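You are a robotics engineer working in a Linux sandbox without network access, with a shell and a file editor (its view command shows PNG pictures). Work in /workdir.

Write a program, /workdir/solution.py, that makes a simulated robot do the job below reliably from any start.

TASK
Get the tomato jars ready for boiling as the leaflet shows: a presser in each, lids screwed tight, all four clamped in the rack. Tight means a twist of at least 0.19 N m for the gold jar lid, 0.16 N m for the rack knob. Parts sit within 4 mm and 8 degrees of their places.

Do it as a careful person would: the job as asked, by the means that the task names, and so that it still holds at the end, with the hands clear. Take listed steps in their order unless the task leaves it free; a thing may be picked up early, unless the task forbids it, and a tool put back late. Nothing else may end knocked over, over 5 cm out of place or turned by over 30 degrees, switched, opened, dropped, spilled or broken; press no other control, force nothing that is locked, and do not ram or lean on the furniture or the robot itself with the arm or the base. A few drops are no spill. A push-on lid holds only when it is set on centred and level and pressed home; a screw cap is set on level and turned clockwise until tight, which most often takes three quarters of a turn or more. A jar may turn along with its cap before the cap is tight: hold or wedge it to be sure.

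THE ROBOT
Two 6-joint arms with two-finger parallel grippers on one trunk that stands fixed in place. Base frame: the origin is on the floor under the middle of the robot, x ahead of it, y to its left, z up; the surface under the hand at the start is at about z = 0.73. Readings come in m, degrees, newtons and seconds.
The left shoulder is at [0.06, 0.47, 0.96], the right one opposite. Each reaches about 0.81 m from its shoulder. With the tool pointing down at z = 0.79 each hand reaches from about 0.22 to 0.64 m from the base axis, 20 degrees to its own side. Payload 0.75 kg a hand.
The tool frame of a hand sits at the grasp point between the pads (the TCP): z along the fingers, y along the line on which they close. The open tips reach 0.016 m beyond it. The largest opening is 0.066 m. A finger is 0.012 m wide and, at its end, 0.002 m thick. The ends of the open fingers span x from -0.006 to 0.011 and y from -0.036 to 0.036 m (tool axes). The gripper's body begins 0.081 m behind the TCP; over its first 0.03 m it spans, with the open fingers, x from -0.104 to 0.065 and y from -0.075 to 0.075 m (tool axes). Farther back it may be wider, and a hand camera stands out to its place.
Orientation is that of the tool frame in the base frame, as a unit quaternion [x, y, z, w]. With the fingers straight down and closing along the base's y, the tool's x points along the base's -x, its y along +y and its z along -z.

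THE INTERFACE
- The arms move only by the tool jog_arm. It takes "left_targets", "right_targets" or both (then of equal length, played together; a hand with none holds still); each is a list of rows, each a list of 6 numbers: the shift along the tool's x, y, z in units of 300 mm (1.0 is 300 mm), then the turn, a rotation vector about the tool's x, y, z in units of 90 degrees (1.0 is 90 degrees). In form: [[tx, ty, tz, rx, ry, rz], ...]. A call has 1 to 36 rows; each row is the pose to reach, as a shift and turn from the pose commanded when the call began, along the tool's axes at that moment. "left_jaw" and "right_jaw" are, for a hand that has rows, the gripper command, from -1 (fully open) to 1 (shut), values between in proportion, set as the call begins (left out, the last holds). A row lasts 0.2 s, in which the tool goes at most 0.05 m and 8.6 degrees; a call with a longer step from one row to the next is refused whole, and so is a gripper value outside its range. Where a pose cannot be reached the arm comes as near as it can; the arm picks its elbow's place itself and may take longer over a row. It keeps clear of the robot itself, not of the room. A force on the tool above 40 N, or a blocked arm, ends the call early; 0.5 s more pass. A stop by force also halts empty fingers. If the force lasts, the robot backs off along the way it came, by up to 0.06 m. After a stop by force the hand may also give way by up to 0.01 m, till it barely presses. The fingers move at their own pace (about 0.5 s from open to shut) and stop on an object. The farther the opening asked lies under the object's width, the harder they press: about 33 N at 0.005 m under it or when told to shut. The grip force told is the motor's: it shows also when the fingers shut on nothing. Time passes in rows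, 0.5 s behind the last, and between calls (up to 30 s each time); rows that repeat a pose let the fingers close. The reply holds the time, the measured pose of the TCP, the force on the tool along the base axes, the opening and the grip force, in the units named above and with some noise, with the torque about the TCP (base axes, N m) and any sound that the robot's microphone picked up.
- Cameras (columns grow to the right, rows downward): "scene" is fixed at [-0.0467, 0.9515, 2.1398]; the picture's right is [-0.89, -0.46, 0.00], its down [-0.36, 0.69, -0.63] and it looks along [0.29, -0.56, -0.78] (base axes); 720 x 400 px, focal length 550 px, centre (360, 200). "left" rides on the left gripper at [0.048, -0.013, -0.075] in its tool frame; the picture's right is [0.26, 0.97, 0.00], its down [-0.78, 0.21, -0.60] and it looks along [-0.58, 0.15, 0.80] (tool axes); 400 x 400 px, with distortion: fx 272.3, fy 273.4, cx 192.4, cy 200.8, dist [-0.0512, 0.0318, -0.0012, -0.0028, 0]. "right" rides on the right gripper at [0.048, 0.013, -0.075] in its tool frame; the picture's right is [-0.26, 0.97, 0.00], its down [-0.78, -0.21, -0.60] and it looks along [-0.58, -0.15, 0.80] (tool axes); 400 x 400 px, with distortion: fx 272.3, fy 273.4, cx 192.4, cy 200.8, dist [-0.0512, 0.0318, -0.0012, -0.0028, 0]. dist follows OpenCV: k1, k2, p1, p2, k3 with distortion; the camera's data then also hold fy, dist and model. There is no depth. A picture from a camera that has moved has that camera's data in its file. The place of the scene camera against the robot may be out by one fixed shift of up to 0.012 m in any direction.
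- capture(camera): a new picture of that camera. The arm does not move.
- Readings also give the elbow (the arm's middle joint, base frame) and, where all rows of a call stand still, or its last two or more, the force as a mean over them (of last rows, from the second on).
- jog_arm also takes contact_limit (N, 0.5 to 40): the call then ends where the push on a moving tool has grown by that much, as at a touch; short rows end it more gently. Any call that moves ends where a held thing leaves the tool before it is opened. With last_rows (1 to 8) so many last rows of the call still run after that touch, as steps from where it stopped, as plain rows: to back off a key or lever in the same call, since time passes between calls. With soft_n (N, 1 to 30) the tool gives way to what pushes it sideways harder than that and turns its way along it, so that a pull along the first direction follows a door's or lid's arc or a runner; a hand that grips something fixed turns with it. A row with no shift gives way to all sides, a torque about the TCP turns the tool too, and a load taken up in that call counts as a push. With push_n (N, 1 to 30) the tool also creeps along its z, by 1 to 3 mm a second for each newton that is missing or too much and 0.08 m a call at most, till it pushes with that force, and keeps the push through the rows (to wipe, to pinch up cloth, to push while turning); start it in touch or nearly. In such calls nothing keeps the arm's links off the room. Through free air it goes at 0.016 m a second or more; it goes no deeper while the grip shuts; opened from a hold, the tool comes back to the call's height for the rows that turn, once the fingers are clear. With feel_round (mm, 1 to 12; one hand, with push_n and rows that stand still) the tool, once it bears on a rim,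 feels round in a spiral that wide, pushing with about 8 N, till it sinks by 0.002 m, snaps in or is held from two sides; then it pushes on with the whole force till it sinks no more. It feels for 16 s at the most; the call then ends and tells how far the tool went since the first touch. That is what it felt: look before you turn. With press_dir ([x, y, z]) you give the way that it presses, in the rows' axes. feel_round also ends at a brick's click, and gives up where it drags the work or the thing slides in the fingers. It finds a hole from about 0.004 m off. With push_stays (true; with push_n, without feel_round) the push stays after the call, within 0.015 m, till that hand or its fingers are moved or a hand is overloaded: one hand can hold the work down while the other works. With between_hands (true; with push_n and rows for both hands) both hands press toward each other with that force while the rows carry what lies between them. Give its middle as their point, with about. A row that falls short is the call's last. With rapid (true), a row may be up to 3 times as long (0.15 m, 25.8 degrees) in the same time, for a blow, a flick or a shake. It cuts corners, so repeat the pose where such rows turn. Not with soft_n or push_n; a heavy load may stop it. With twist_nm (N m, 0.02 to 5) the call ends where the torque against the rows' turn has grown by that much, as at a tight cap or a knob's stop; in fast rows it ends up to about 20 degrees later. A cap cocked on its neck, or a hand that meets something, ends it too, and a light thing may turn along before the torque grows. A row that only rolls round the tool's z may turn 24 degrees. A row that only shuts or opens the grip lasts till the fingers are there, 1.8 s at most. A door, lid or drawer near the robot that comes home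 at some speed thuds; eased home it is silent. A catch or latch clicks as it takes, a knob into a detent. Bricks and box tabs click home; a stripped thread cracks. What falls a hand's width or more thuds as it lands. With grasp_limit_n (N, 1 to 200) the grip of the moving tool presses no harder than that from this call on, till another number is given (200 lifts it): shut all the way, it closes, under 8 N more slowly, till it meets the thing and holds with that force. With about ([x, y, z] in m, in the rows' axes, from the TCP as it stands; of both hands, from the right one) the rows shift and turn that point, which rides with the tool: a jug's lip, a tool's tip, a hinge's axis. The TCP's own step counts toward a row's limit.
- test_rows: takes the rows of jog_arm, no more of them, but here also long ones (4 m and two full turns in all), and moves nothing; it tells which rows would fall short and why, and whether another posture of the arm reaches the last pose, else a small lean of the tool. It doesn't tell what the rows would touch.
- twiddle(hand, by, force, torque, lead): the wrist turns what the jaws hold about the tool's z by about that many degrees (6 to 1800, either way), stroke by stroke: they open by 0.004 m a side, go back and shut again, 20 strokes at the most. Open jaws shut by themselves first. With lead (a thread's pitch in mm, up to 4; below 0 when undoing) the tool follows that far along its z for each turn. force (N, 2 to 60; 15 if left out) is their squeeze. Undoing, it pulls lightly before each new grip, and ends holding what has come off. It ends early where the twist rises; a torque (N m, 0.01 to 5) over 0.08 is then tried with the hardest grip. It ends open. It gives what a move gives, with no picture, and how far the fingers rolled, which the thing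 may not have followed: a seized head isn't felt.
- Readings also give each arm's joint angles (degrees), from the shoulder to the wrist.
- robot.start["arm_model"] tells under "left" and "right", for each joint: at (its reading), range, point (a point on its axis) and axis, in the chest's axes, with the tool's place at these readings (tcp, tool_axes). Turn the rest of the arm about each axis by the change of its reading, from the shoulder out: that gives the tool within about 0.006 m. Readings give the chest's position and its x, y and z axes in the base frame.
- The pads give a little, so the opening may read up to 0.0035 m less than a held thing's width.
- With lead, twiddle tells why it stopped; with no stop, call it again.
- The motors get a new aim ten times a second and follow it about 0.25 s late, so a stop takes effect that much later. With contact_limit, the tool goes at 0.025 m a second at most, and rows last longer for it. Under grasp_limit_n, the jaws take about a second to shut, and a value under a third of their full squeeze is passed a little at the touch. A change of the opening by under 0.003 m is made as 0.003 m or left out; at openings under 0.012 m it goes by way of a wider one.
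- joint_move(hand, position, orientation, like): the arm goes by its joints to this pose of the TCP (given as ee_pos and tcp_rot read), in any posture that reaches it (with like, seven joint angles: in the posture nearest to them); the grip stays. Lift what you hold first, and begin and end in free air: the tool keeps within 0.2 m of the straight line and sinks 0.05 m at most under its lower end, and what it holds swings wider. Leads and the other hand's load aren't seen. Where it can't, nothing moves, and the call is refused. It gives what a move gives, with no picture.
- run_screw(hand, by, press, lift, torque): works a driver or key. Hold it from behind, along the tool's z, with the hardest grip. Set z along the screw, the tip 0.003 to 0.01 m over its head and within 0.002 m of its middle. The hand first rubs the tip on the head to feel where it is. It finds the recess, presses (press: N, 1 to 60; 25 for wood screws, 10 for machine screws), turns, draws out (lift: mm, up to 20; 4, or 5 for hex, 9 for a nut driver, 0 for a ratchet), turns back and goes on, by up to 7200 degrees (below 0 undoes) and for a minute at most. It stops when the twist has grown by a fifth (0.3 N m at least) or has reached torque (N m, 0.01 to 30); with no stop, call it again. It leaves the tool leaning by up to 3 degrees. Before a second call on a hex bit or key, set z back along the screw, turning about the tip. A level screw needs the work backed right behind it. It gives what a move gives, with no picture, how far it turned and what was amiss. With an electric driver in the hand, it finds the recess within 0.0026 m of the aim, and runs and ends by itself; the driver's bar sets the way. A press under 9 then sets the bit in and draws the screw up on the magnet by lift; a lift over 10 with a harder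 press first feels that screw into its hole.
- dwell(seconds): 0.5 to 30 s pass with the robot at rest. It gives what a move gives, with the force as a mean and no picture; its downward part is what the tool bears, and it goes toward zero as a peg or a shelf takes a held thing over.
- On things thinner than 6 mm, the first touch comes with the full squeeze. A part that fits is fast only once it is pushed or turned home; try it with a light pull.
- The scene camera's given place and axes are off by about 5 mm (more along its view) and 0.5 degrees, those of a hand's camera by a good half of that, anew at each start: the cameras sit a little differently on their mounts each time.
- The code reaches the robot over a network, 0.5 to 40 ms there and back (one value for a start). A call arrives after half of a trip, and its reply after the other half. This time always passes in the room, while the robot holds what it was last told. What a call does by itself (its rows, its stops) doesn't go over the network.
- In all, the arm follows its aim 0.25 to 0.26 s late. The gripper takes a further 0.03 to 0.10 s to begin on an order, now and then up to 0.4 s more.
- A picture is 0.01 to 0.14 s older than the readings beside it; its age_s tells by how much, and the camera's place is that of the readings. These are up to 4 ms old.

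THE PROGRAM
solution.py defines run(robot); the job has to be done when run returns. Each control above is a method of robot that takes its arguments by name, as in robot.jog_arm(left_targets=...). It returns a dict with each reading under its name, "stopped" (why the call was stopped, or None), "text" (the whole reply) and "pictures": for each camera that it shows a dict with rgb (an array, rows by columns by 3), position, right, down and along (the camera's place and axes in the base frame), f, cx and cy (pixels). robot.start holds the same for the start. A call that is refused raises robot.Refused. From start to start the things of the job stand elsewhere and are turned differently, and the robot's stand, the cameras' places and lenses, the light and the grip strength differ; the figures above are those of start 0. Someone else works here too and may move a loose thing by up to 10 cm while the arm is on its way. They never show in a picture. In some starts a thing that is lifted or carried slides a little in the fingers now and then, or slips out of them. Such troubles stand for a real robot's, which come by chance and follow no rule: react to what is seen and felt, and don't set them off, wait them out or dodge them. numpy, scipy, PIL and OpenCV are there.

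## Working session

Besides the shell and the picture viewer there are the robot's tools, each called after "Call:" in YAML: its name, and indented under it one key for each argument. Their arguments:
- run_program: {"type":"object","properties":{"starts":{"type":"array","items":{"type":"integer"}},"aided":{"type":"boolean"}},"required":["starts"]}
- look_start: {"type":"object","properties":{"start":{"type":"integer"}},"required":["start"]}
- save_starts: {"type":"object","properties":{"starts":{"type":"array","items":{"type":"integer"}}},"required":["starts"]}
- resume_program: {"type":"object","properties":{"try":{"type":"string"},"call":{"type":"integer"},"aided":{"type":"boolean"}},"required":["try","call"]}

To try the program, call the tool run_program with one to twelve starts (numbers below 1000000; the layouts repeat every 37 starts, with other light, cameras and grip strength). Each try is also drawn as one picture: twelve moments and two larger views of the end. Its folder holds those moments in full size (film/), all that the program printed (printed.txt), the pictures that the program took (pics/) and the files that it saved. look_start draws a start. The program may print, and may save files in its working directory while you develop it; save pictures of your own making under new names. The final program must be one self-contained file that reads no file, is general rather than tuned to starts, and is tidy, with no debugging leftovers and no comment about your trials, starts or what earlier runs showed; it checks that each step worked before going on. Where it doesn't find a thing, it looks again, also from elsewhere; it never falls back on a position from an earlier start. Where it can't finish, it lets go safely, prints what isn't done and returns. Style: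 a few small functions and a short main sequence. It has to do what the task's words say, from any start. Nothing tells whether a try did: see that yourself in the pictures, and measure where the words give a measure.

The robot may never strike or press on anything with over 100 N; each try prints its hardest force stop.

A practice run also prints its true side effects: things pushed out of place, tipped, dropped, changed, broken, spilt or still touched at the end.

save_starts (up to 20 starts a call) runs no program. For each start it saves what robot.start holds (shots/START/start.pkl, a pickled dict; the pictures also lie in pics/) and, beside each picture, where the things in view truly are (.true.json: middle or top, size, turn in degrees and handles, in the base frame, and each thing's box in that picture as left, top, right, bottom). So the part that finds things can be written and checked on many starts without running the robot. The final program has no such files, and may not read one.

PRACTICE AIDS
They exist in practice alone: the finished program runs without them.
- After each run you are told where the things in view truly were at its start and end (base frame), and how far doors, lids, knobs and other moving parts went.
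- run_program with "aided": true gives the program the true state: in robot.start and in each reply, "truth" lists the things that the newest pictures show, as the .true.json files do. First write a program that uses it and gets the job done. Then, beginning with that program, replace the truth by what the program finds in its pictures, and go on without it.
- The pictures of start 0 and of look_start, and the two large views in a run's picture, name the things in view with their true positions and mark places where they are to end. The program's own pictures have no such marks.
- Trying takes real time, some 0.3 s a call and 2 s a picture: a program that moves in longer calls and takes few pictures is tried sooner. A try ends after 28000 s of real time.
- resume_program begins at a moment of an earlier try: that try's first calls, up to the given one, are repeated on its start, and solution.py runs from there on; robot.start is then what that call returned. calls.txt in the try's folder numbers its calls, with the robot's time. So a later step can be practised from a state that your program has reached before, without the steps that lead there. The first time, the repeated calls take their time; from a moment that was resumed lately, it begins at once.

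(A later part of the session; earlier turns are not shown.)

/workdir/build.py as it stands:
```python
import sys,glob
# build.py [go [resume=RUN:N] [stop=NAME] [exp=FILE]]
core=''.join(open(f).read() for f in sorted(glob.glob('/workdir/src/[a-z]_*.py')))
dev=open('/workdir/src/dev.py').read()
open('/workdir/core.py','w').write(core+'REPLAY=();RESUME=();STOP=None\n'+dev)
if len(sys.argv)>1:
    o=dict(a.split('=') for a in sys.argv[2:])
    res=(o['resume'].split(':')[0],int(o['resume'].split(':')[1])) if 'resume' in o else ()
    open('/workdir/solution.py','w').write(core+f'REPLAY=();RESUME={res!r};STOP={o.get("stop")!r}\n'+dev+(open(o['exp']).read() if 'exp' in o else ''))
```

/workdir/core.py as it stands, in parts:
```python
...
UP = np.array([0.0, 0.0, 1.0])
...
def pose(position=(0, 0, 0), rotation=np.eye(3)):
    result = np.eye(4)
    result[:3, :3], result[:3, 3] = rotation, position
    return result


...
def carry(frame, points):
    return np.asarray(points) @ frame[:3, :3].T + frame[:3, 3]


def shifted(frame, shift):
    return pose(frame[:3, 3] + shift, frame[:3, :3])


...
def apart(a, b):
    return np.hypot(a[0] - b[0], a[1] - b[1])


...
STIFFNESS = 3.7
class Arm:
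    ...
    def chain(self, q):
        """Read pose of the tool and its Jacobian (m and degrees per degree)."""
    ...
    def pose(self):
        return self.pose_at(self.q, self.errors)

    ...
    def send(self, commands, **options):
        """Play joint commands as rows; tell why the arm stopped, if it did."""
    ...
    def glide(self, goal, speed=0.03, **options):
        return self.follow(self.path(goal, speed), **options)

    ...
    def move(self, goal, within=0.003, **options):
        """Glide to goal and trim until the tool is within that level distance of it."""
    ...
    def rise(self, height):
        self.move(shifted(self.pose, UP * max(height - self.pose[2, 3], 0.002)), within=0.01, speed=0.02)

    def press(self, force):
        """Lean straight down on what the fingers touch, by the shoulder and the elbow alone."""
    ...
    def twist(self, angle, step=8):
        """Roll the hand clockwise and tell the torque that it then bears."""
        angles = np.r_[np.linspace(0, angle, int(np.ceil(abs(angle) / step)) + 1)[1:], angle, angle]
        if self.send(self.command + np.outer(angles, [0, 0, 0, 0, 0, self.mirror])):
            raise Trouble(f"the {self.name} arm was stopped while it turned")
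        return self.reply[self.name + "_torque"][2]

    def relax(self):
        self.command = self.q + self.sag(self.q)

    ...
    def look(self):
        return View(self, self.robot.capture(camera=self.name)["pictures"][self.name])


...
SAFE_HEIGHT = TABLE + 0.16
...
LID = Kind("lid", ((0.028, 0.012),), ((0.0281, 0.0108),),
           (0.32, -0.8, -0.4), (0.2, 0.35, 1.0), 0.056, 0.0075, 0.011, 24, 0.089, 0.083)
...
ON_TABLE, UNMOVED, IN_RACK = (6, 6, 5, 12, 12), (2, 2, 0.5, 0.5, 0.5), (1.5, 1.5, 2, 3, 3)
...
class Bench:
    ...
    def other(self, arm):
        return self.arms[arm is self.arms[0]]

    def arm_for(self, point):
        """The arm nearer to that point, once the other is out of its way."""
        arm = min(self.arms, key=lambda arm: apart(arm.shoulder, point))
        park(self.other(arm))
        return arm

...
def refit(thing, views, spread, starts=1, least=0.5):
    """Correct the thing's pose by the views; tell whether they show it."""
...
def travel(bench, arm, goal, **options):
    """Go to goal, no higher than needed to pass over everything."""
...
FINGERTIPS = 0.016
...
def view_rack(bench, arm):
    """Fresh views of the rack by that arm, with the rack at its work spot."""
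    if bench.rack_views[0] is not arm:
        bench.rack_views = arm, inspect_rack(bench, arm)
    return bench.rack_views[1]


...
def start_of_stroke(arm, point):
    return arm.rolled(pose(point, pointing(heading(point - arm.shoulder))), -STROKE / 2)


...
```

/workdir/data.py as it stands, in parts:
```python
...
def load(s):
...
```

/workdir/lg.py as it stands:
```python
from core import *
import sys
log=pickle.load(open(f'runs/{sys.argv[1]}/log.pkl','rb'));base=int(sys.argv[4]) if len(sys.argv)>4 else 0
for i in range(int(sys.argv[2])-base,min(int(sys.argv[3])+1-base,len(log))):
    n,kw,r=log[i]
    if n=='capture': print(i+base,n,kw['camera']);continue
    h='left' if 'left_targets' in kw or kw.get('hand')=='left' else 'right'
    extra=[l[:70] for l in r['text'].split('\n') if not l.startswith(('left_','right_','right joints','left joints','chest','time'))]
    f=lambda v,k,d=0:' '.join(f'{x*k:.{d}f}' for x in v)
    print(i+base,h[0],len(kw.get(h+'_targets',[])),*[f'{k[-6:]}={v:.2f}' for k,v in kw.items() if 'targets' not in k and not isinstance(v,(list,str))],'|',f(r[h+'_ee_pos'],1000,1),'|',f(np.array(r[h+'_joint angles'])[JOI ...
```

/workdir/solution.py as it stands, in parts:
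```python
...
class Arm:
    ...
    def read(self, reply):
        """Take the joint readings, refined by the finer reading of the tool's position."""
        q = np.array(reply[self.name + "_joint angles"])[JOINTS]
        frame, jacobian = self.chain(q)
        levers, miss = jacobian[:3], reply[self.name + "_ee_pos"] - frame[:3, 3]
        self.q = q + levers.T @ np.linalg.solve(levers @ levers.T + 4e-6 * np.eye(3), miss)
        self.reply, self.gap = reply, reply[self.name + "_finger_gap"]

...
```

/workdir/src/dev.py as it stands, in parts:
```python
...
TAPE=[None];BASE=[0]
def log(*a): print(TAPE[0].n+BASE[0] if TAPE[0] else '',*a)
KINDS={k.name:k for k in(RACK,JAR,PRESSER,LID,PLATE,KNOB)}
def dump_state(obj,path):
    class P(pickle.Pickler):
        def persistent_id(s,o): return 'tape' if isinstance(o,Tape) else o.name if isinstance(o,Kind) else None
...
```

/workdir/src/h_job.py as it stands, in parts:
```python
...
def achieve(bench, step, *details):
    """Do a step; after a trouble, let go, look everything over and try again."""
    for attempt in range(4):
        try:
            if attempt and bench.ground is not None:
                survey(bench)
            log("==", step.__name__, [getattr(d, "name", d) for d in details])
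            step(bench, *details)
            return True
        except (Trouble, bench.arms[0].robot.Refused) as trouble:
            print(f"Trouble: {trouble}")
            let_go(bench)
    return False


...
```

```bash
cd /workdir && python lg.py 027_start0 562 582 252 | sed 's/stops so far.*N//' ; echo; python lg.py 027_start0 762 795 252 | sed 's/stops so far[^N]*N//'; echo;  python lg.py 027_start0 874 893 252 | sed 's/stops so far[^N]*N//'
```

```text
562 r 6 | 363.3 -53.5 850.4 | 52 39 71 5 70 -162 | 43.8 | 1 1 3 | -0.1
563 r 4 | 362.9 -54.4 847.8 | 52 39 72 5 70 -162 | 43.8 | 4 7 2 | -0.13
564 r 4 | 362.3 -56.2 844.9 | 52 39 72 5 69 -162 | 43.8 | 5 8 1 | -0.1
565 r 4 | 362.6 -56.6 848.9 | 52 39 72 4 70 -162 | 43.8 | 3 4 -5 | -0.08
566 r 4 | 365.9 -53.2 848.7 | 52 39 72 4 69 -162 | 43.8 | 5 6 -3 | -0.06
567 r 4 | 364.0 -55.4 849.8 | 52 39 72 4 70 -163 | 43.8 | 7 7 -3 | -0.01
568 r 4 | 364.2 -54.9 849.4 | 52 39 72 4 70 -163 | 43.8 | 5 5 -4 | -0.01
569 r 7 | 363.9 -55.2 843.1 | 52 40 72 4 68 -163 | 43.8 | 4 6 8 | -0.03
570 r 6 | 364.0 -55.2 842.7 | 52 39 72 4 68 -163 | 43.8 | 4 4 32 | 0.01
571 r 6 | 364.2 -55.1 842.6 | 52 39 73 4 68 -163 | 43.8 | 7 6 37 | 0.01
572 r 6 | 364.1 -55.1 842.6 | 52 39 73 4 68 -163 | 43.8 | -2 -4 35 | 0.0
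573 r 6 | 363.6 -55.2 842.4 | 52 39 73 4 68 -136 | 43.8 | 5 4 34 | 0.26
574 r 6 | 363.7 -55.1 842.4 | 52 39 73 4 68 -136 | 43.8 | 6 8 36 | 0.14
575 r 6 | 363.1 -54.9 841.9 | 52 39 73 4 68 -110 | 43.8 | 0 -1 32 | 0.28
576 r 6 | 363.2 -54.8 841.8 | 52 39 73 4 68 -110 | 43.8 | 5 5 37 | 0.28
577 r 6 | 363.1 -54.8 841.8 | 52 39 73 4 68 -110 | 43.8 | 4 4 35 | 0.27
578 r 6 | 362.6 -54.6 842.4 | 53 39 73 4 68 -100 | 43.8 | -3 -3 2 | -0.21  stopped in row 3 (right hand): the force on the tool passed its limit 
579 l 3 ft_jaw=-1.00 | 295.9 270.1 994.2 | 25 -15 123 27 64 -74 | 66.0 | 4 -2 2 | -0.01 
580 r 3 ht_jaw=-0.57 | 362.9 -54.7 842.5 | 53 39 73 4 68 -100 | 51.8 | -1 -2 1 | -0.15 
581 r 6 | 361.8 -55.3 888.4 | 52 36 69 4 75 -101 | 51.8 | 0 1 -6 | -0.15 
582 r 3 | 363.1 -55.5 892.1 | 52 36 69 3 76 -102 | 51.8 | -1 -2 -6 | -0.17 

762 r 6 | 271.9 -50.0 847.7 | 62 31 86 4 63 -162 | 43.8 | -0 1 3 | -0.14 
763 r 4 | 272.3 -49.8 847.6 | 62 31 86 4 63 -162 | 43.8 | -1 -1 2 | -0.14 
764 r 6 | 273.7 -48.9 843.0 | 62 32 87 4 62 -162 | 43.8 | 1 2 6 | -0.08 
765 r 6 | 274.4 -48.6 842.1 | 62 32 87 4 62 -162 | 43.8 | 5 8 37 | 0.09 
766 r 6 | 274.4 -48.6 842.1 | 62 32 87 4 62 -162 | 43.8 | -0 0 35 | 0.13 
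767 r 6 | 274.0 -49.1 841.9 | 62 32 87 4 62 -136 | 43.8 | 1 2 32 | 0.31 
768 r 6 | 274.0 -49.1 841.9 | 62 32 87 4 62 -135 | 43.8 | -2 -3 35 | 0.15 
769 r 6 | 273.3 -49.3 841.8 | 62 32 87 4 62 -109 | 43.8 | 0 2 36 | 0.34 
770 r 6 | 272.6 -49.5 841.4 | 62 32 87 4 62 -81 | 43.8 | 0 2 34 | 0.35 
771 r 6 | 272.1 -48.8 841.2 | 62 32 87 4 62 -54 | 43.8 | 5 8 37 | 0.38 
772 r 6 | 272.1 -48.9 841.2 | 62 32 87 4 62 -54 | 43.8 | -3 -4 34 | 0.28 
773 r 6 | 271.8 -48.4 841.0 | 62 32 87 4 62 -28 | 43.8 | -2 0 32 | 0.27 
774 r 6 | 271.9 -48.3 841.0 | 62 32 87 4 62 -27 | 43.8 | 0 2 33 | 0.25 
775 r 6 | 271.9 -48.4 841.0 | 62 32 87 4 62 -27 | 43.8 | -2 -0 36 | -0.05 
776 r 6 | 272.0 -48.0 840.9 | 62 32 87 4 62 -0 | 43.8 | 1 4 37 | 0.31 
777 r 6 | 271.9 -48.1 840.9 | 62 32 87 4 62 -0 | 43.8 | -3 -3 33 | 0.26 
778 r 6 | 272.0 -48.1 840.9 | 62 32 87 4 62 -0 | 43.8 | 1 3 36 | 0.2 
779 r 6 | 272.2 -47.8 840.6 | 62 32 87 4 61 26 | 43.8 | -0 1 34 | 0.27 
780 r 6 | 272.7 -47.8 840.2 | 62 32 87 4 61 54 | 43.8 | -2 -2 33 | 0.29 
781 r 6 | 272.7 -47.9 840.1 | 62 32 87 4 61 54 | 43.8 | 2 4 37 | 0.22 
782 r 6 | 272.7 -48.0 840.1 | 62 32 87 4 61 54 | 43.8 | -2 -1 34 | 0.27 
783 r 6 | 273.1 -48.2 839.9 | 62 32 87 4 61 80 | 43.8 | -1 -2 34 | 0.29 
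784 r 6 | 273.5 -48.5 839.6 | 62 32 87 4 61 108 | 43.8 | -0 -2 32 | 0.27 
785 r 6 | 273.6 -48.6 839.6 | 62 32 87 4 61 108 | 43.8 | -1 -4 37 | 0.28 
786 r 6 | 273.5 -48.9 839.6 | 62 32 87 4 61 108 | 43.8 | -5 -9 32 | 0.19 
787 r 6 | 273.5 -48.9 839.6 | 62 32 87 4 61 108 | 43.8 | 1 3 38 | 0.29 
788 r 6 | 273.6 -49.0 839.6 | 62 32 87 4 61 108 | 43.8 | -4 -7 34 | 0.2 
789 r 6 | 274.0 -49.4 839.3 | 62 32 87 4 62 135 | 43.8 | -1 -4 34 | 0.27 
790 r 6 | 273.9 -50.0 839.3 | 61 32 87 4 62 161 | 43.8 | -1 -1 3 | -0.05  stopped in row 6 (right hand): the force on the tool passed its limit 
791 l 3 ft_jaw=-1.00 | 295.4 269.8 987.2 | 25 -14 123 27 64 -74 | 66.0 | 2 -2 2 | 0.03 
792 r 3 ht_jaw=-0.57 | 274.2 -49.8 839.4 | 61 32 87 4 62 161 | 51.6 | -1 0 1 | -0.06 
793 r 6 | 273.1 -50.6 889.9 | 61 28 83 4 70 161 | 51.8 | -2 -2 -6 | -0.09 
794 r 3 | 273.3 -50.1 891.4 | 61 28 83 4 70 161 | 51.8 | -0 3 -5 | -0.04 
795 r 36 ht_jaw=-1.00 | 336.4 -235.5 972.7 | 36 -8 119 10 50 -20 | 65.8 | 7 7 1 | -0.13 

874 l 6 | 371.4 44.2 850.2 | 53 42 66 2 73 162 | 43.8 | 2 0 4 | -0.11 
875 l 6 | 372.0 43.8 844.7 | 53 43 66 2 72 162 | 43.8 | 1 -2 4 | 0.0 
876 l 6 | 371.9 43.7 844.6 | 53 43 66 2 72 162 | 43.8 | 2 -3 33 | -0.06 
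877 l 6 | 371.9 43.7 844.6 | 53 43 66 2 72 162 | 43.8 | -3 3 35 | -0.13 
878 l 6 | 371.6 43.5 844.3 | 53 43 66 2 72 136 | 43.8 | -4 5 34 | 0.14 
879 l 6 | 371.1 43.5 843.9 | 53 43 66 2 72 109 | 43.8 | -1 2 34 | 0.1 
880 l 6 | 370.8 43.6 843.6 | 53 43 66 2 72 82 | 43.8 | -3 4 35 | 0.13 
881 l 6 | 370.7 43.7 843.3 | 53 43 66 2 72 55 | 43.8 | -3 2 34 | 0.12 
882 l 6 | 370.6 44.0 843.0 | 53 43 66 2 72 28 | 43.8 | -0 1 34 | 0.15 
883 l 6 | 370.7 44.3 842.7 | 53 43 66 2 72 1 | 43.8 | -2 2 34 | 0.12 
884 l 6 | 370.9 44.6 842.4 | 53 43 66 2 72 -26 | 43.8 | 0 -1 34 | 0.09 
885 l 6 | 371.2 44.7 842.2 | 53 43 66 2 72 -53 | 43.8 | -0 -0 33 | 0.11 
886 l 6 | 371.2 44.7 842.2 | 53 43 66 2 72 -53 | 43.8 | -4 5 36 | 0.12 
887 l 6 | 371.2 44.6 842.2 | 53 43 66 2 72 -53 | 43.8 | 2 -2 36 | 0.09 
888 l 6 | 371.4 44.7 841.9 | 53 43 66 2 72 -80 | 43.8 | -4 5 32 | 0.14 
889 l 6 | 371.5 44.6 841.9 | 53 43 66 2 72 -80 | 43.8 | 1 -1 38 | 0.11 
890 l 6 | 371.4 44.6 841.9 | 53 43 66 2 72 -80 | 43.8 | 2 -1 34 | 0.12 
891 l 6 | 371.7 44.6 841.4 | 53 43 66 2 72 -107 | 43.8 | -4 7 32 | 0.08 
892 l 6 | 371.9 44.5 841.4 | 53 43 66 2 72 -107 | 43.8 | -0 0 2 | 0.05  stopped in row 5 (left hand): the force on the tool passed its limit a
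893 l 3 ft_jaw=-0.57 | 372.2 44.8 841.5 | 53 43 66 2 72 -107 | 52.0 | -0 0 1 | -0.03 
```

```bash
cd /workdir && cat > t43.py <<'E'
from core import *
import sys
log=pickle.load(open(f'runs/{sys.argv[1]}/log.pkl','rb'));base=int(sys.argv[2]);prev={};line=[]
for i,(n,kw,r) in enumerate(log):
    if n=='jog_arm' and i+base>int(sys.argv[3]):
        h='left' if 'left_targets' in kw else 'right';rows=np.array(kw[h+'_targets'])
        if rows[-1,5]>0.01 and np.abs(rows[:,:5]).max()<0.002 and not r['stopped']:
            z=Rotation.from_quat(r[h+'_tcp_rot']).as_matrix()[:,2]
            line.append((i+base,h[0],-np.dot(r[h+'_torque'],z),r[h+'_torque'][2],r[h+'_ft_force'][2]));continue
        if np.abs(rows[:,:3]).max()<0.03 and np.abs(rows[:,5]).max()<0.02: continue
    if line: print(line[0][:2],' '.join('%.0f'%(100*l[2]) for l in line),'| raw',' '.join('%.0f'%(100*l[3]) for l in line),'| F %.0f'%np.mean([l[4] for l in line]))
    line=[]
E
python t43.py 027_start0 252 551
```

```text
(556, 'r') 13 16 13 18 13 | raw 14 17 14 17 14 | F 2
(573, 'r') 26 29 | raw 26 28 | F 33
(617, 'r') 18 13 14 13 13 | raw 17 13 14 14 12 | F 2
(627, 'r') 27 21 30 35 34 30 28 27 35 28 46 45 | raw 27 24 32 37 36 30 27 27 35 29 47 46 | F 34
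(655, 'r') 15 21 18 20 11 | raw 16 22 19 19 12 | F 2
(703, 'r') 11 17 18 17 15 | raw 11 16 19 18 14 | F 3
(716, 'r') 28 | raw 28 | F 33
(756, 'r') 19 16 17 16 18 | raw 20 17 18 16 19 | F 3
(767, 'r') 30 33 33 35 26 29 26 29 28 27 28 | raw 31 34 35 38 27 31 27 29 29 27 27 | F 34
(830, 'r') 16 16 17 20 15 | raw 16 15 16 20 14 | F 2
(843, 'r') 44 49 42 56 | raw 45 50 45 61 | F 36
(868, 'l') 13 12 6 8 7 | raw 13 12 6 8 7 | F 2
(878, 'l') 13 10 13 12 15 12 9 11 14 8 | raw 14 10 13 12 15 12 9 11 14 8 | F 34
(930, 'l') 6 13 10 8 6 | raw 6 13 10 8 6 | F 2
(941, 'l') 7 12 27 24 23 26 29 23 | raw 7 11 26 23 21 26 29 23 | F 35
(989, 'l') 7 7 5 13 12 | raw 7 7 5 13 12 | F 1
(998, 'l') 26 34 33 | raw 26 33 32 | F 36
(1040, 'l') 7 12 8 8 9 | raw 7 12 8 8 9 | F 2
```

```bash
cd /workdir && python - <<'E'
p='src/dev.py';s=open(p).read()
s=s.replace("def log(*a): print(TAPE[0].n+BASE[0] if TAPE[0] else '',*a)","""def log(*a):
    if TAPE[0] and TAPE[0].live is not None:
        with open('log.txt','a') as f: print(TAPE[0].n+BASE[0],*a,file=f)
    else: print(*a)""")
open(p,'w').write(s)
p='src/h_job.py';s=open(p).read()
s=s.replace('''            print(f"Trouble: {trouble}")
''','''            print(f"Trouble: {trouble}")
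            log("TROUBLE", trouble)
''')
open(p,'w').write(s)
E
echo 'def run(robot): robot.dwell(seconds=0.5)' > solution.py; tail -n 3 runs/027_start0/calls.txt | cut -c1-200
```

```text
1054 2048.6 s jog_arm
1055 2056.5 s jog_arm
1056 2060.2 s jog_arm
```

Call:
resume_program:
  try: "027_start0"
  call: 1030
  aided: true

```text
start 0: the program ran to its end; ended at 2005 s after 1 calls; force stops 7, the hardest at 43 N; side effects: none; picture: runs/028_start0/film.png
truly, at the start (base frame, m): boiling rack middle [0.456, -0.041, 0.794], turned -93.0 degrees; small tomato jar middle [0.481, 0.145, 0.779], turned -45.0 degrees; jar presser middle [0.402, 0.113, 0.746], turned -90.0 degrees; small tomato jar middle [0.591, 0.274, 0.779], turned 78.0 degrees; jar presser middle [0.309, 0.285, 0.738], turned 3.0 degrees; small tomato jar middle [0.634, 0.146, 0.779], turned 171.0 degrees; jar presser middle [0.386, 0.323, 0.746], turned -42.0 degrees; small tomato jar middle [0.488, 0.314, 0.779], turned -77.0 degrees; jar presser middle [0.275, 0.18, 0.738], turned -7.0 degrees; clamp plate middle [0.595, -0.251, 0.748], turned -92.0 degrees; gold jar lid middle [0.403, -0.304, 0.744], turned 41.0 degrees; gold jar lid middle [0.252, -0.263, 0.736], turned 178.0 degrees; gold jar lid middle [0.56, -0.375, 0.744], turned 90.0 degrees; gold jar lid middle [0.489, -0.306, 0.744], turned -92.0 degrees; rack knob middle [0.468, -0.21, 0.748], turned -93.0 degrees; tomato jar board middle [0.515, 0.215, 0.734], turned -90.0 degrees
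truly, at the end (base frame, m): boiling rack middle [0.321, -0.003, 0.794], turned -94.0 degrees; small tomato jar middle [0.369, 0.042, 0.778], turned 87.0 degrees; jar presser middle [0.277, 0.044, 0.807], turned -69.0 degrees; small tomato jar middle [0.273, -0.046, 0.778], turned 43.0 degrees; small tomato jar middle [0.278, 0.045, 0.778], turned 132.0 degrees; small tomato jar middle [0.363, -0.053, 0.778], turned 149.0 degrees; jar presser middle [0.37, 0.041, 0.807], turned 84.0 degrees; clamp plate middle [0.595, -0.251, 0.748], turned -92.0 degrees; gold jar lid middle [0.273, -0.046, 0.815], turned 41.0 degrees; gold jar lid middle [0.363, -0.053, 0.815], turned 65.0 degrees; gold jar lid middle [0.278, 0.045, 0.819], turned 161.0 degrees; gold jar lid middle [0.369, 0.042, 0.815], turned 49.0 degrees; rack knob middle [0.468, -0.21, 0.748], turned -93.0 degrees; jar lid board middle [0.514, -0.302, 0.734], turned -92.0 degrees; tomato jar board middle [0.515, 0.215, 0.734], turned -90.0 degrees
```

```bash
cd /workdir && cat > e10.py <<'E'

def rel(bench,arm,lid):
    bench.other(arm).look();T=TAPE[0].truth
    near=lambda n:min([t for t in T if t['name']==n],key=lambda t:apart(t['centre'],lid.foot))
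    l,j=near('gold jar lid'),near('small tomato jar')
    return j['yaw'],(j['yaw']-l['yaw'])%360
def tighten_lid(bench, cup):
    lid = bench.packed[LID, cup]
    arm = bench.arm_for(lid.foot)
    refit(lid, view_rack(bench, arm), IN_RACK, 4)
    bench.rack_views = None, None
    tool = start_of_stroke(arm, carry(lid.place, UP * LID.height) + UP * FINGERTIPS)
    travel(bench, arm, shifted(tool, UP * 0.02), gap=0.044)
    force=(30,25,30,25)[cup]
    F=lambda:arm.reply[arm.name+'_ft_force'][2]
    if cup in(0,2):
        log('free cw',np.array([arm.twist(54) for _ in range(6)]),'ccw',np.array([arm.twist(-54) for _ in range(6)]))
    else:
        log('free cw',np.array([arm.twist(27) for _ in range(2)]),'ccw',np.array([arm.twist(-27) for _ in range(2)]))
    r0=rel(bench,arm,lid)
    for stroke in range(2):
        arm.move(shifted(tool, UP * 0.006), within=0.0008, speed=0.005)
        arm.glide(shifted(arm.pose, UP * (tool[2, 3] - 0.002 - arm.pose[2, 3])), speed=0.003)
        arm.press(force);R=[]
        for k in range(5 if stroke==0 else 14):
            t=arm.twist(54 if stroke==0 else 9);f=F()
            if stroke==1:
                r=rel(bench,arm,lid);log('   ',t,f,round(arm.pose[2,3]*1000,2),r[0]-r0[0],(r[1]-r0[1])%360)
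            R.append((t,f))
            if abs(f-force)>3: arm.press(force)
        if stroke==0: log('stroke',np.array(R).T.tolist(),'ccw',[arm.twist(-9) for _ in range(2)],'cw',[arm.twist(9) for _ in range(2)])
        arm.press(0)
        tool[2, 3] = arm.pose[2, 3]
        arm.rise(tool[2, 3] + 0.012)
    arm.rise(SAFE_HEIGHT)
E
python build.py go resume=027_start0:551 stop="tightening lid 4" exp=e10.py
```

```text
(no output)
```

Call:
resume_program:
  try: "027_start0"
  call: 551
  aided: true

```text
start 0: the program ran to its end; ended at 1535 s after 288 calls; force stops 0; side effects: none; picture: runs/029_start0/film.png
truly, at the start (base frame, m): boiling rack middle [0.456, -0.041, 0.794], turned -93.0 degrees; small tomato jar middle [0.481, 0.145, 0.779], turned -45.0 degrees; jar presser middle [0.402, 0.113, 0.746], turned -90.0 degrees; small tomato jar middle [0.591, 0.274, 0.779], turned 78.0 degrees; jar presser middle [0.309, 0.285, 0.738], turned 3.0 degrees; small tomato jar middle [0.634, 0.146, 0.779], turned 171.0 degrees; jar presser middle [0.386, 0.323, 0.746], turned -42.0 degrees; small tomato jar middle [0.488, 0.314, 0.779], turned -77.0 degrees; jar presser middle [0.275, 0.18, 0.738], turned -7.0 degrees; clamp plate middle [0.595, -0.251, 0.748], turned -92.0 degrees; gold jar lid middle [0.403, -0.304, 0.744], turned 41.0 degrees; gold jar lid middle [0.252, -0.263, 0.736], turned 178.0 degrees; gold jar lid middle [0.56, -0.375, 0.744], turned 90.0 degrees; gold jar lid middle [0.489, -0.306, 0.744], turned -92.0 degrees; rack knob middle [0.468, -0.21, 0.748], turned -93.0 degrees; tomato jar board middle [0.515, 0.215, 0.734], turned -90.0 degrees
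truly, at the end (base frame, m): boiling rack middle [0.321, -0.002, 0.794], turned -94.0 degrees; small tomato jar middle [0.369, 0.042, 0.778], turned -64.0 degrees; jar presser middle [0.278, 0.047, 0.807], turned -122.0 degrees; small tomato jar middle [0.272, -0.047, 0.778], turned 40.0 degrees; small tomato jar middle [0.279, 0.046, 0.778], turned 78.0 degrees; small tomato jar middle [0.364, -0.05, 0.778], turned 126.0 degrees; jar presser middle [0.368, 0.043, 0.807], turned -67.0 degrees; clamp plate middle [0.595, -0.251, 0.748], turned -92.0 degrees; gold jar lid middle [0.272, -0.047, 0.815], turned 46.0 degrees; gold jar lid middle [0.364, -0.05, 0.815], turned 41.0 degrees; gold jar lid middle [0.279, 0.046, 0.815], turned 126.0 degrees; gold jar lid middle [0.369, 0.042, 0.815], turned -95.0 degrees; rack knob middle [0.468, -0.21, 0.748], turned -93.0 degrees; jar lid board middle [0.514, -0.302, 0.734], turned -92.0 degrees; tomato jar board middle [0.515, 0.215, 0.734], turned -90.0 degrees
```

```bash
cd /workdir && grep -v "rack \[\|fit" runs/029_start0/log.txt | cut -c1-220
```

```text
551 == tighten_lid [0]
566 free cw [0.16 0.17 0.16 0.12 0.15 0.15] ccw [-0.19 -0.14 -0.07 -0.15 -0.16 -0.12]
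581 stroke [[0.27, 0.3, 0.27, 0.29, 0.27], [28.2, 27.8, 29.1, 26.5, 28.3]] ccw [-0.13, -0.08] cw [0.35, 0.24]
596     0.22 28.5 838.08 -1.0 276.0
598     0.33 29.6 838.02 -1.0 285.0
600     0.31 30.4 837.95 -1.0 294.0
602     0.33 29.9 838.13 -1.0 303.0
604     0.3 30.8 838.03 -1.0 312.0
606     0.36 31.8 837.9 -1.0 321.0
608     0.32 30.0 837.79 -1.0 330.0
610     0.39 33.7 837.48 -1.0 339.0
613     0.34 30.5 837.59 -4.0 343.0
615     0.33 28.2 837.57 -13.0 343.0
617     0.35 29.6 837.58 -21.0 344.0
619     0.36 29.7 837.58 -29.0 344.0
621     0.36 30.1 837.66 -38.0 344.0
623     0.35 30.5 837.54 -45.0 346.0
626 done tightening lid 1 154s
626 == tighten_lid [1]
637 free cw [0.15 0.19] ccw [-0.13 -0.12]
651 stroke [[0.25, 0.26, 0.24, 0.26, 0.35], [23.7, 21.9, 24.6, 23.7, 23.9]] ccw [-0.07, -0.1] cw [0.28, 0.33]
662     0.29 22.6 838.5 -2.0 276.0
664     0.31 22.4 838.4 -2.0 285.0
666     0.25 23.1 838.3 -2.0 294.0
668     0.25 22.8 838.27 -2.0 303.0
670     0.27 22.7 838.17 -2.0 312.0
672     0.24 22.1 838.03 -2.0 321.0
674     0.25 22.7 837.94 -2.0 330.0
676     0.31 23.5 837.76 -2.0 339.0
678     0.41 22.8 837.81 -10.0 340.0
680     0.41 23.2 837.83 -19.0 340.0
682     0.29 23.1 837.73 -27.0 341.0
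684     0.38 22.3 837.82 -36.0 341.0
686     0.31 22.5 837.82 -45.0 341.0
688     0.3 22.9 837.62 -54.0 340.0
692 done tightening lid 2 141s
692 == tighten_lid [2]
713 free cw [0.09 0.11 0.07 0.05 0.09 0.13] ccw [-0.12 -0.12 -0.1  -0.11 -0.11 -0.12]
728 stroke [[0.14, 0.09, 0.11, 0.12, 0.16], [27.4, 28.5, 26.6, 29.8, 28.4]] ccw [-0.22, -0.24] cw [0.06, 0.12]
742     0.09 28.4 838.63 -1.0 277.0
744     0.13 28.8 838.53 -1.0 286.0
746     0.13 28.3 838.43 -2.0 294.0
748     0.14 27.8 838.34 -2.0 303.0
750     0.15 28.5 838.42 -2.0 312.0
752     0.16 28.1 838.33 -2.0 321.0
754     0.13 28.4 838.22 -2.0 330.0
756     0.24 27.7 838.12 -2.0 339.0
758     0.29 29.2 838.07 -8.0 342.0
760     0.32 28.4 838.08 -17.0 342.0
762     0.25 28.8 838.08 -26.0 342.0
764     0.27 28.7 838.08 -34.0 343.0
766     0.32 27.7 838.08 -43.0 343.0
768     0.23 28.2 838.08 -52.0 343.0
772 done tightening lid 3 163s
772 == tighten_lid [3]
783 free cw [0.11 0.14] ccw [-0.14 -0.09]
797 stroke [[0.13, 0.14, 0.12, 0.15, 0.12], [24.1, 23.2, 23.4, 24.0, 22.4]] ccw [-0.26, -0.28] cw [0.11, 0.12]
808     0.12 24.0 838.75 -1.0 277.0
810     0.1 24.5 838.65 -1.0 286.0
812     0.09 24.4 838.55 -1.0 295.0
814     0.07 24.5 838.55 -1.0 304.0
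816     0.08 24.0 838.54 -1.0 313.0
818     0.11 24.0 838.44 -1.0 322.0
820     0.08 23.6 838.21 -1.0 331.0
822     0.19 24.3 838.2 -1.0 340.0
824     0.27 23.5 838.13 -9.0 341.0
826     0.19 23.3 838.11 -18.0 341.0
828     0.21 25.5 838.06 -27.0 341.0
830     0.16 23.9 838.01 -35.0 342.0
832     0.2 23.8 838.11 -44.0 342.0
834     0.19 24.7 838.03 -53.0 342.0
837 done tightening lid 4 139s
```

```bash
cd /workdir && for r in 012 013 014 015 016 017 018 019 020 021 022 023; do echo "== $r $(wc -l < runs/${r}_start0/printed.txt) $(tail -n 1 runs/${r}_start0/calls.txt)"; tail -n 4 runs/${r}_start0/printed.txt | cut -c1-170; done
```

```text
== 012 43 149 224.1 s capture
143 down [243.07  37.95 814.54] gap 55.2 32.4 F [1.0, 0.8, 7.7] T [0.26, -0.06, -0.01] []
expected [242.27  40.26 815.36]
144 open [243.51  37.7  814.65] gap 66.0 0.1 F [1.17, -2.46, -0.01] T [0.09, 0.03, 0.0] []
[([0.24, 0.043, 0.778], 152.0, 0)]
== 013 81 76 79.9 s jog_arm
[289.9 -14.3 854.7] [63.2, 37.1, 0.0, 74.3, 0.2, 67.9, 2.8] [1.0, 2.2, 3.8]
[289.9 -14.  848.6] [63.2, 37.6, 0.0, 74.6, 0.2, 67.0, 2.8] [2.1, 2.6, 4.5]
[289.9 -14.1 843.1] [63.2, 38.0, 0.0, 75.0, 0.2, 66.2, 2.8] [2.1, 2.7, 3.6]
[289.9 -14.1 836.9] [63.2, 38.5, 0.0, 75.4, 0.2, 65.4, 2.8] [1.8, 1.9, 4.0]
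== 014 57 281 418.0 s capture
129 turn 118 [325.33 -52.45 828.01] gap 54.8 33.1 F [-1.7, -2.4, 11.9] T [-0.48, 0.33, 0.27] []
     [([0.326, -0.053, 0.816], -50.0, 1), ([0.326, -0.053, 0.778], -106.0, 1), ([0.282, -0.005, 0.794], -93.0, 0)]
131 turn 158 [325.83 -51.54 827.71] gap 54.8 32.9 F [3.9, 3.8, 13.6] T [-0.25, 0.39, 0.28] []
     [([0.326, -0.052, 0.815], -90.0, 1), ([0.326, -0.052, 0.778], -107.0, 1), ([0.282, -0.005, 0.794], -93.0, 0)]
== 015 55 335 462.6 s capture
51 turn 134.3 [324.44 -53.1  817.21] gap 53.6 33.2 F [-1.89, -4.28, 8.7] T [-0.22, 0.11, 0.22] []
     [([0.324, -0.052, 0.815], -5.0, 0), ([0.324, -0.052, 0.778], -21.0, 0), ([0.282, -0.005, 0.794], -93.0, 0)]
53 turn 146.3 [324.45 -53.28 817.2 ] gap 53.6 33.0 F [0.36, -1.09, 8.93] T [-0.24, 0.13, 0.24] []
     [([0.325, -0.052, 0.815], -17.0, 0), ([0.325, -0.052, 0.778], -32.0, 0), ([0.282, -0.005, 0.794], -93.0, 0)]
== 016 16 300 447.6 s capture
16 turn -113.9 [366.71 -51.26 763.01] gap 0.0 22.4 F [-3.22, -9.01, 8.28] T [-0.03, 0.28, 0.19] []
     [(0.819, -52.0, 20), (0.784, -40.0, 20), (0.794, -93.0, 0)]
18 turn -105.1 [365.61 -48.69 760.5 ] gap 0.0 23.0 F [-11.7, -25.32, 25.46] T [2.08, -0.43, 2.14] []
     [(0.819, -57.0, 20), (0.784, -45.0, 20), (0.794, -98.0, 0)]
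== 017 46 326 479.6 s capture
42 turn -107.2 [323.99 -55.13 815.37] gap 54.0 33.5 F [-2.24, -4.86, 25.63] T [0.02, -0.31, 0.37] []
     [([0.325, -0.055, 0.815], -147.0, 0), ([0.325, -0.055, 0.778], -162.0, 0)]
44 turn -101.1 [323.8  -54.94 815.37] gap 54.0 33.3 F [-0.66, -1.78, 25.91] T [-0.09, -0.17, 0.36] []
     [([0.324, -0.055, 0.815], -153.0, 0), ([0.325, -0.055, 0.778], -168.0, 0)]
== 018 37 329 482.4 s capture
30 turn -88.7 [325.38 -52.14 837.54] gap 44.0 0.0 F [3.93, 4.95, 35.5] T [-0.34, -0.08, 0.46] []
     [([0.326, -0.053, 0.815], -143.0, 0), ([0.326, -0.053, 0.778], -132.0, 0)]
32 turn -82.8 [325.39 -52.33 837.53] gap 44.0 0.0 F [2.95, 3.86, 35.59] T [-0.35, -0.14, 0.44] []
     [([0.326, -0.053, 0.815], -149.0, 0), ([0.326, -0.053, 0.778], -137.0, 0)]
== 019 41 490 810.3 s jog_arm
141 tight -11 [239.7   44.27 838.41] gap 44.0 0.0 F [1.2, 3.7, 27.6] T [-0.31, -0.28, 0.28] []
     [0.24, 0.044, 0.816] 15.0 0 [0.24, 0.044, 0.778] -24.0 rel 39.0
143 rest [239.7   44.27 838.41] gap 44.0 0.3 F [1.88, 6.21, 28.46] T [-0.32, -0.2, 0.24] []
state 149 289
== 020 28 541 911.2 s capture
48 felt [282.89  -1.38 840.91] gap 22.4 33.5 F [0.26, -1.4, 9.34] T [-0.5, 0.0, -0.18] ['the right tool went since the first touch: [-0.0002, 0.001, -0.0019]']
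([0.282, -0.004, 0.832], -44.0, 0) ([0.282, -0.005, 0.794], -93.0, 0)
50 push [282.8   -1.49 840.92] gap 22.4 32.7 F [-1.08, -0.58, 8.04] T [0.0, -0.17, -0.04] []
([0.281, -0.004, 0.832], -44.0, 0) ([0.282, -0.005, 0.794], -93.0, 0)
== 021 27 583 970.2 s capture
39 turn [281.83  -5.36 869.88] gap 33.2 33.1 F [-1.29, -1.88, 7.17] T [0.11, -0.1, 0.14] []
     ([0.282, -0.005, 0.859], -167.0, 0) ([0.282, -0.005, 0.794], -94.0, 0)
41 turn [282.02  -5.24 869.59] gap 33.2 32.8 F [1.63, 4.25, 8.55] T [-0.09, -0.23, 0.22] []
     ([0.282, -0.005, 0.859], 153.0, 0) ([0.282, -0.005, 0.794], -94.0, 0)
== 022 28 651 1108.2 s capture
2102 860.81 0.11 0.0332 None ([0.283, -0.009, 0.853], 171.0, 0) -96.0 -47.0
2120 860.81 0.13 0.0332 None ([0.283, -0.01, 0.852], 153.0, 0) -96.0 -47.0
2138 860.70 0.22 0.0332 None ([0.283, -0.01, 0.852], 134.0, 0) -96.0 -47.0
2156 860.90 0.43 0.0332 None ([0.283, -0.01, 0.852], 117.0, 0) -96.0 -47.0
== 023 30 548 878.9 s capture
52.9 0.91 [-9.3, -14.5, -8.5] 0.0538 rel 322.0 -6.0 [0.353, -0.026, 0.954] 1 []
58.5 1.09 [-0.3, 0.4, -2.0] 0.0538 rel 321.0 -11.0 [0.353, -0.024, 0.954] 1 []
64.5 0.99 [-9.4, -12.4, -9.9] 0.0538 rel 322.0 -17.0 [0.351, -0.022, 0.954] 1 []
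70.4 1.02 [-12.0, -15.7, -10.8] 0.0538 rel 321.0 -22.0 [0.35, -0.02, 0.955] 1 []
```

```bash
cd /workdir && cut -c1-150 runs/023_start0/printed.txt | tail -n 24; sed -n '/def main/,$p' runs/023_start0/solution.py | tail -n 45 | cut -c1-200; echo; cut -c1-130 runs/015_start0/printed.txt | tail -n 30 | paste - - | awk '{print $3,$(NF-21),$(NF-20),$0}' | cut -c1-10,30-260 | head -0
```

```text
13 held [360.63 -24.01 932.02] gap 55.6 32.6 F [-4.48, 6.17, 3.57] T [0.04, -0.05, -0.22] []
14 R [ 360.65  -30.23 1000.07] gap 55.2 32.9 F [-13.05, -16.49, -8.33] T [0.06, 0.05, -0.09] []
-54.1 0.22 [-7.2, -11.5, -4.9] 0.0552 rel 34.0 15.0 [0.361, -0.031, 0.955] 1 []
-48.0 0.21 [-2.5, -4.0, -1.3] 0.0552 rel 28.0 15.0 [0.361, -0.031, 0.955] 1 []
-42.1 0.2 [-3.7, -4.6, -2.7] 0.0552 rel 22.0 15.0 [0.361, -0.031, 0.955] 1 []
-36.0 0.18 [-10.7, -15.3, -9.1] 0.0552 rel 16.0 15.0 [0.361, -0.031, 0.955] 1 []
-29.9 0.18 [-11.3, -15.5, -8.2] 0.0552 rel 10.0 15.0 [0.361, -0.031, 0.955] 1 []
-24.0 0.17 [-12.0, -16.0, -8.8] 0.0552 rel 4.0 15.0 [0.361, -0.032, 0.955] 1 []
-17.9 0.2 [-13.8, -18.3, -8.8] 0.0552 rel 358.0 15.0 [0.361, -0.032, 0.955] 1 []
-11.9 0.09 [7.6, 9.2, 4.4] 0.0552 rel 352.0 15.0 [0.361, -0.031, 0.954] 1 []
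-5.9 0.25 [-8.6, -12.1, -7.7] 0.0552 rel 346.0 15.0 [0.361, -0.031, 0.954] 1 []
-0.2 0.35 [-10.7, -14.8, -9.4] 0.0552 rel 340.0 15.0 [0.36, -0.031, 0.954] 1 []
5.6 0.39 [-5.5, -7.3, -4.5] 0.055 rel 334.0 15.0 [0.36, -0.031, 0.954] 1 []
11.4 0.5 [-5.4, -8.9, -5.3] 0.055 rel 329.0 15.0 [0.361, -0.031, 0.954] 1 []
18.0 0.23 [5.8, 7.5, 2.3] 0.054 rel 329.0 15.0 [0.361, -0.031, 0.954] 1 []
23.6 0.45 [-3.6, -5.5, -4.3] 0.0536 rel 326.0 15.0 [0.36, -0.031, 0.954] 1 []
29.3 0.65 [8.8, 9.9, 5.1] 0.0534 rel 322.0 14.0 [0.36, -0.031, 0.954] 1 []
34.5 0.97 [-8.0, -11.6, -7.8] 0.0536 rel 321.0 11.0 [0.357, -0.031, 0.953] 1 []
40.0 1.41 [9.1, 10.5, 4.7] 0.0536 rel 321.0 7.0 [0.356, -0.029, 0.953] 0 []
47.2 0.73 [-9.9, -14.1, -8.4] 0.0538 rel 321.0 0.0 [0.354, -0.028, 0.954] 1 []
52.9 0.91 [-9.3, -14.5, -8.5] 0.0538 rel 322.0 -6.0 [0.353, -0.026, 0.954] 1 []
58.5 1.09 [-0.3, 0.4, -2.0] 0.0538 rel 321.0 -11.0 [0.353, -0.024, 0.954] 1 []
64.5 0.99 [-9.4, -12.4, -9.9] 0.0538 rel 322.0 -17.0 [0.351, -0.022, 0.954] 1 []
70.4 1.02 [-12.0, -15.7, -10.8] 0.0538 rel 321.0 -22.0 [0.35, -0.02, 0.955] 1 []
def main(robot):
    L,R=load_state(robot,'019_start0',438)
    R.read(robot.start);R.command=R.q+R.sag(R.q);L.read(robot.start)
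    cup=np.array([0.24,0.044,0.738]);air=np.array([0.36,-0.03,1.0])
    def both(p): 
        a,b=[near(truths(robot,n),p) for n in('gold jar lid','small tomato jar')];return 'rel',(a['yaw']-b['yaw'])%360,b['yaw'],b['centre'],b['tilt']
    rot=pointing(heading(cup-R.shoulder));g=pose(cup+[0,0,0.078+0.008]-rot[:,0]*0.001,rot)
    R.move(shifted(g,[0,0,0.09]),within=0.01)
    R.move(shifted(g,[0,0,0.03]),within=0.001);R.move(g,within=0.001,speed=0.01);R.grip(0);rep('grip',R)
    R.move(shifted(g,[0,0,0.15]),within=0.01,speed=0.015)

    R.move(pose(air,pointing(110)),within=0.002);rep('air',R);print(R.q);R.look();print(both(air))
    body=air-[0,0,0.066];rot=pointing(90,-85);h=pose(body-rot[:,2]*0.006-rot[:,0]*0.003,rot)
    L.move(pose([0.33,0.25,1.0],pointing(60)),within=0.02)
    L.move(shifted(h,[0,0.1,0]),within=0.003);print(L.q);L.look()
    L.move(h,within=0.002,speed=0.015);rep('hold',L);L.look()
    L.grip(0);rep('held',L);R.jog(np.zeros((3,6)));rep('R',R)
    for k in range(22):
        twist(R,6,3,hold=3);R.look();print('%.1f'%R.q[5],R.reply['right_torque'][2],R.reply['right_ft_force'],R.gap,*both(air),[l for l in R.reply['text'].split('\n') if 'sound' in l or 'stopp' in l])
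```

```bash
cd /workdir && python - <<'E'
import pickle,glob,numpy as np
for f in sorted(glob.glob('runs/0[12]*_start0/log.pkl'))[:16]:
    for i,(n,k,r) in enumerate(pickle.load(open(f,'rb'))):
        if 'twist_nm' in k:
            h='left' if 'left_targets' in k else 'right'
            print(f[5:8],i,{a:b for a,b in k.items() if 'targ' not in a},len(k[h+'_targets']),round(k[h+'_targets'][-1][5]*90),r[h+'_ft_force'],r[h+'_torque'][2],r['stopped'])
E
```

```text
019 24 {'twist_nm': 0.2} 32 320 [2.9, 4.8, 9.0] 0.2 None
019 38 {'twist_nm': 0.25} 35 140 [2.6, 3.0, 29.7] 0.47 None
019 72 {'twist_nm': 0.2} 32 320 [0.4, -1.9, 8.4] 0.19 None
019 94 {'twist_nm': 0.25} 35 140 [-1.0, -3.4, 28.5] 0.45 None
019 123 {'twist_nm': 0.2} 32 320 [1.9, 6.3, 7.3] 0.19 None
019 141 {'twist_nm': 0.25} 35 140 [1.2, 3.7, 27.6] 0.28 None
022 7 {'twist_nm': 0.15} 27 324 [2.7, 4.9, 2.3] 0.18 None
022 14 {'twist_nm': 0.15} 27 324 [2.0, 3.6, 2.3] 0.2 None
022 22 {'twist_nm': 0.15} 27 324 [1.2, 4.4, 3.4] 0.2 None
022 29 {'twist_nm': 0.15} 27 324 [5.4, 8.9, 7.5] 0.2 None
022 38 {'twist_nm': 0.15} 27 324 [2.7, 5.4, 2.3] 0.18 None
022 45 {'twist_nm': 0.15} 5 18 [3.5, 6.5, 4.5] 0.17 None
022 47 {'twist_nm': 0.15} 5 18 [-3.0, -5.9, 1.8] 0.22 None
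022 49 {'twist_nm': 0.15} 5 18 [-1.6, -2.6, 1.7] 0.24 None
022 51 {'twist_nm': 0.15} 5 18 [3.7, 7.0, 3.2] 0.2 None
022 53 {'twist_nm': 0.15} 5 18 [0.9, 2.6, 1.8] 0.17 None
022 55 {'twist_nm': 0.15} 5 18 [0.0, -0.1, 1.0] 0.18 None
022 57 {'twist_nm': 0.15} 5 18 [-0.3, -2.6, 1.0] 0.2 None
022 59 {'twist_nm': 0.15} 5 18 [4.9, 7.7, 2.9] 0.17 None
022 61 {'twist_nm': 0.15} 5 18 [0.9, 1.3, 2.1] 0.11 None
022 63 {'twist_nm': 0.15} 5 18 [0.6, 0.2, 0.3] 0.13 None
022 65 {'twist_nm': 0.15} 5 18 [7.1, 11.1, 3.8] 0.22 None
022 67 {'twist_nm': 0.15} 5 18 [7.8, 10.2, 3.9] 0.43 None
```

```bash
cd /workdir && cat > e10.py <<'E'

def rel(bench,arm,lid):
    bench.other(arm).look();T=TAPE[0].truth
    near=lambda n:min([t for t in T if t['name']==n],key=lambda t:apart(t['centre'],lid.foot))
    l,j=near('gold jar lid'),near('small tomato jar')
    return j['yaw'],(j['yaw']-l['yaw'])%360
def push(arm,more,rows=3):
    levers = np.degrees(arm.chain(arm.q)[1][2]) * [0, 1, 1, 0, 0, 0]
    command = arm.command - levers * more / STIFFNESS
    return arm.send([*np.linspace(arm.command, command, rows+1)[1:], command, command, command,command])
def tighten_lid(bench, cup):
    lid = bench.packed[LID, cup]
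    arm = bench.arm_for(lid.foot)
    refit(lid, view_rack(bench, arm), IN_RACK, 4)
    bench.rack_views = None, None
    tool = start_of_stroke(arm, carry(lid.place, UP * LID.height) + UP * FINGERTIPS)
    travel(bench, arm, shifted(tool, UP * 0.02), gap=0.044)
    force=(33,35,33,35)[cup]
    F=lambda:np.array(arm.reply[arm.name+'_ft_force'])
    r0=rel(bench,arm,lid)
    for stroke in range(2):
        arm.move(shifted(tool, UP * 0.006), within=0.0008, speed=0.005)
        arm.glide(shifted(arm.pose, UP * (tool[2, 3] - 0.002 - arm.pose[2, 3])), speed=0.003)
        if stroke==0:
            arm.press(24);z=arm.pose[2,3];arm.twist(320,12);log('run',F(),(arm.pose[2,3]-z)*1000,rel(bench,arm,lid),r0)
        else:
            for nm in(0.16,0.2,0.24,0.28):
                o=[F()[2]]
                for goal in(force*0.75,force-3,force):
                    if goal>F()[2]: s=push(arm,goal-F()[2]);o+=[F()[2],bool(s)]
                t0=arm.reply[arm.name+'_torque'][2];q0=arm.q[5];z=arm.pose[2,3]
                angles=np.r_[np.linspace(0,60,16)[1:],60,60,60]
                s=arm.send(arm.command+np.outer(angles,[0,0,0,0,0,arm.mirror]),twist_nm=nm)
                o+=['turned',round(abs(arm.q[5]-q0)),F(),t0,arm.reply[arm.name+'_torque'][2],round((arm.pose[2,3]-z)*1000,2),s]
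                r=rel(bench,arm,lid);log('  ',nm,*o,r[0]-r0[0],(r[1]-r0[1])%360)
                if s: arm.relax()
                arm.press(0);arm.relax();arm.glide(shifted(arm.pose,UP*0.004),speed=0.003)
                arm.glide(shifted(arm.pose, UP * (z - 0.001 - arm.pose[2, 3])), speed=0.003)
        arm.press(0)
        tool[2, 3] = arm.pose[2, 3]
        arm.rise(tool[2, 3] + 0.012)
    arm.rise(SAFE_HEIGHT)
E
python build.py go resume=027_start0:551 stop="tightening lid 4" exp=e10.py
```

```text
(no output)
```

Call:
resume_program:
  try: "027_start0"
  call: 551
  aided: true

```text
start 0: the program ran to its end; ended at 1613 s after 249 calls; force stops 1, the hardest at 40 N; side effects: none; picture: runs/030_start0/film.png
truly, at the start (base frame, m): boiling rack middle [0.456, -0.041, 0.794], turned -93.0 degrees; small tomato jar middle [0.481, 0.145, 0.779], turned -45.0 degrees; jar presser middle [0.402, 0.113, 0.746], turned -90.0 degrees; small tomato jar middle [0.591, 0.274, 0.779], turned 78.0 degrees; jar presser middle [0.309, 0.285, 0.738], turned 3.0 degrees; small tomato jar middle [0.634, 0.146, 0.779], turned 171.0 degrees; jar presser middle [0.386, 0.323, 0.746], turned -42.0 degrees; small tomato jar middle [0.488, 0.314, 0.779], turned -77.0 degrees; jar presser middle [0.275, 0.18, 0.738], turned -7.0 degrees; clamp plate middle [0.595, -0.251, 0.748], turned -92.0 degrees; gold jar lid middle [0.403, -0.304, 0.744], turned 41.0 degrees; gold jar lid middle [0.252, -0.263, 0.736], turned 178.0 degrees; gold jar lid middle [0.56, -0.375, 0.744], turned 90.0 degrees; gold jar lid middle [0.489, -0.306, 0.744], turned -92.0 degrees; rack knob middle [0.468, -0.21, 0.748], turned -93.0 degrees; tomato jar board middle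 [0.515, 0.215, 0.734], turned -90.0 degrees
truly, at the end (base frame, m): boiling rack middle [0.321, -0.002, 0.794], turned -94.0 degrees; small tomato jar middle [0.372, 0.041, 0.778], turned -71.0 degrees; jar presser middle [0.277, 0.045, 0.807], turned 150.0 degrees; small tomato jar middle [0.273, -0.045, 0.778], turned 18.0 degrees; small tomato jar middle [0.278, 0.046, 0.778], turned -9.0 degrees; small tomato jar middle [0.364, -0.052, 0.778], turned 21.0 degrees; clamp plate middle [0.595, -0.251, 0.748], turned -92.0 degrees; gold jar lid middle [0.273, -0.045, 0.815], turned 17.0 degrees; gold jar lid middle [0.364, -0.052, 0.815], turned -67.0 degrees; gold jar lid middle [0.278, 0.046, 0.815], turned 31.0 degrees; gold jar lid middle [0.372, 0.041, 0.815], turned -108.0 degrees; rack knob middle [0.468, -0.21, 0.748], turned -93.0 degrees; jar lid board middle [0.514, -0.302, 0.734], turned -92.0 degrees; tomato jar board middle [0.515, 0.215, 0.734], turned -90.0 degrees
```

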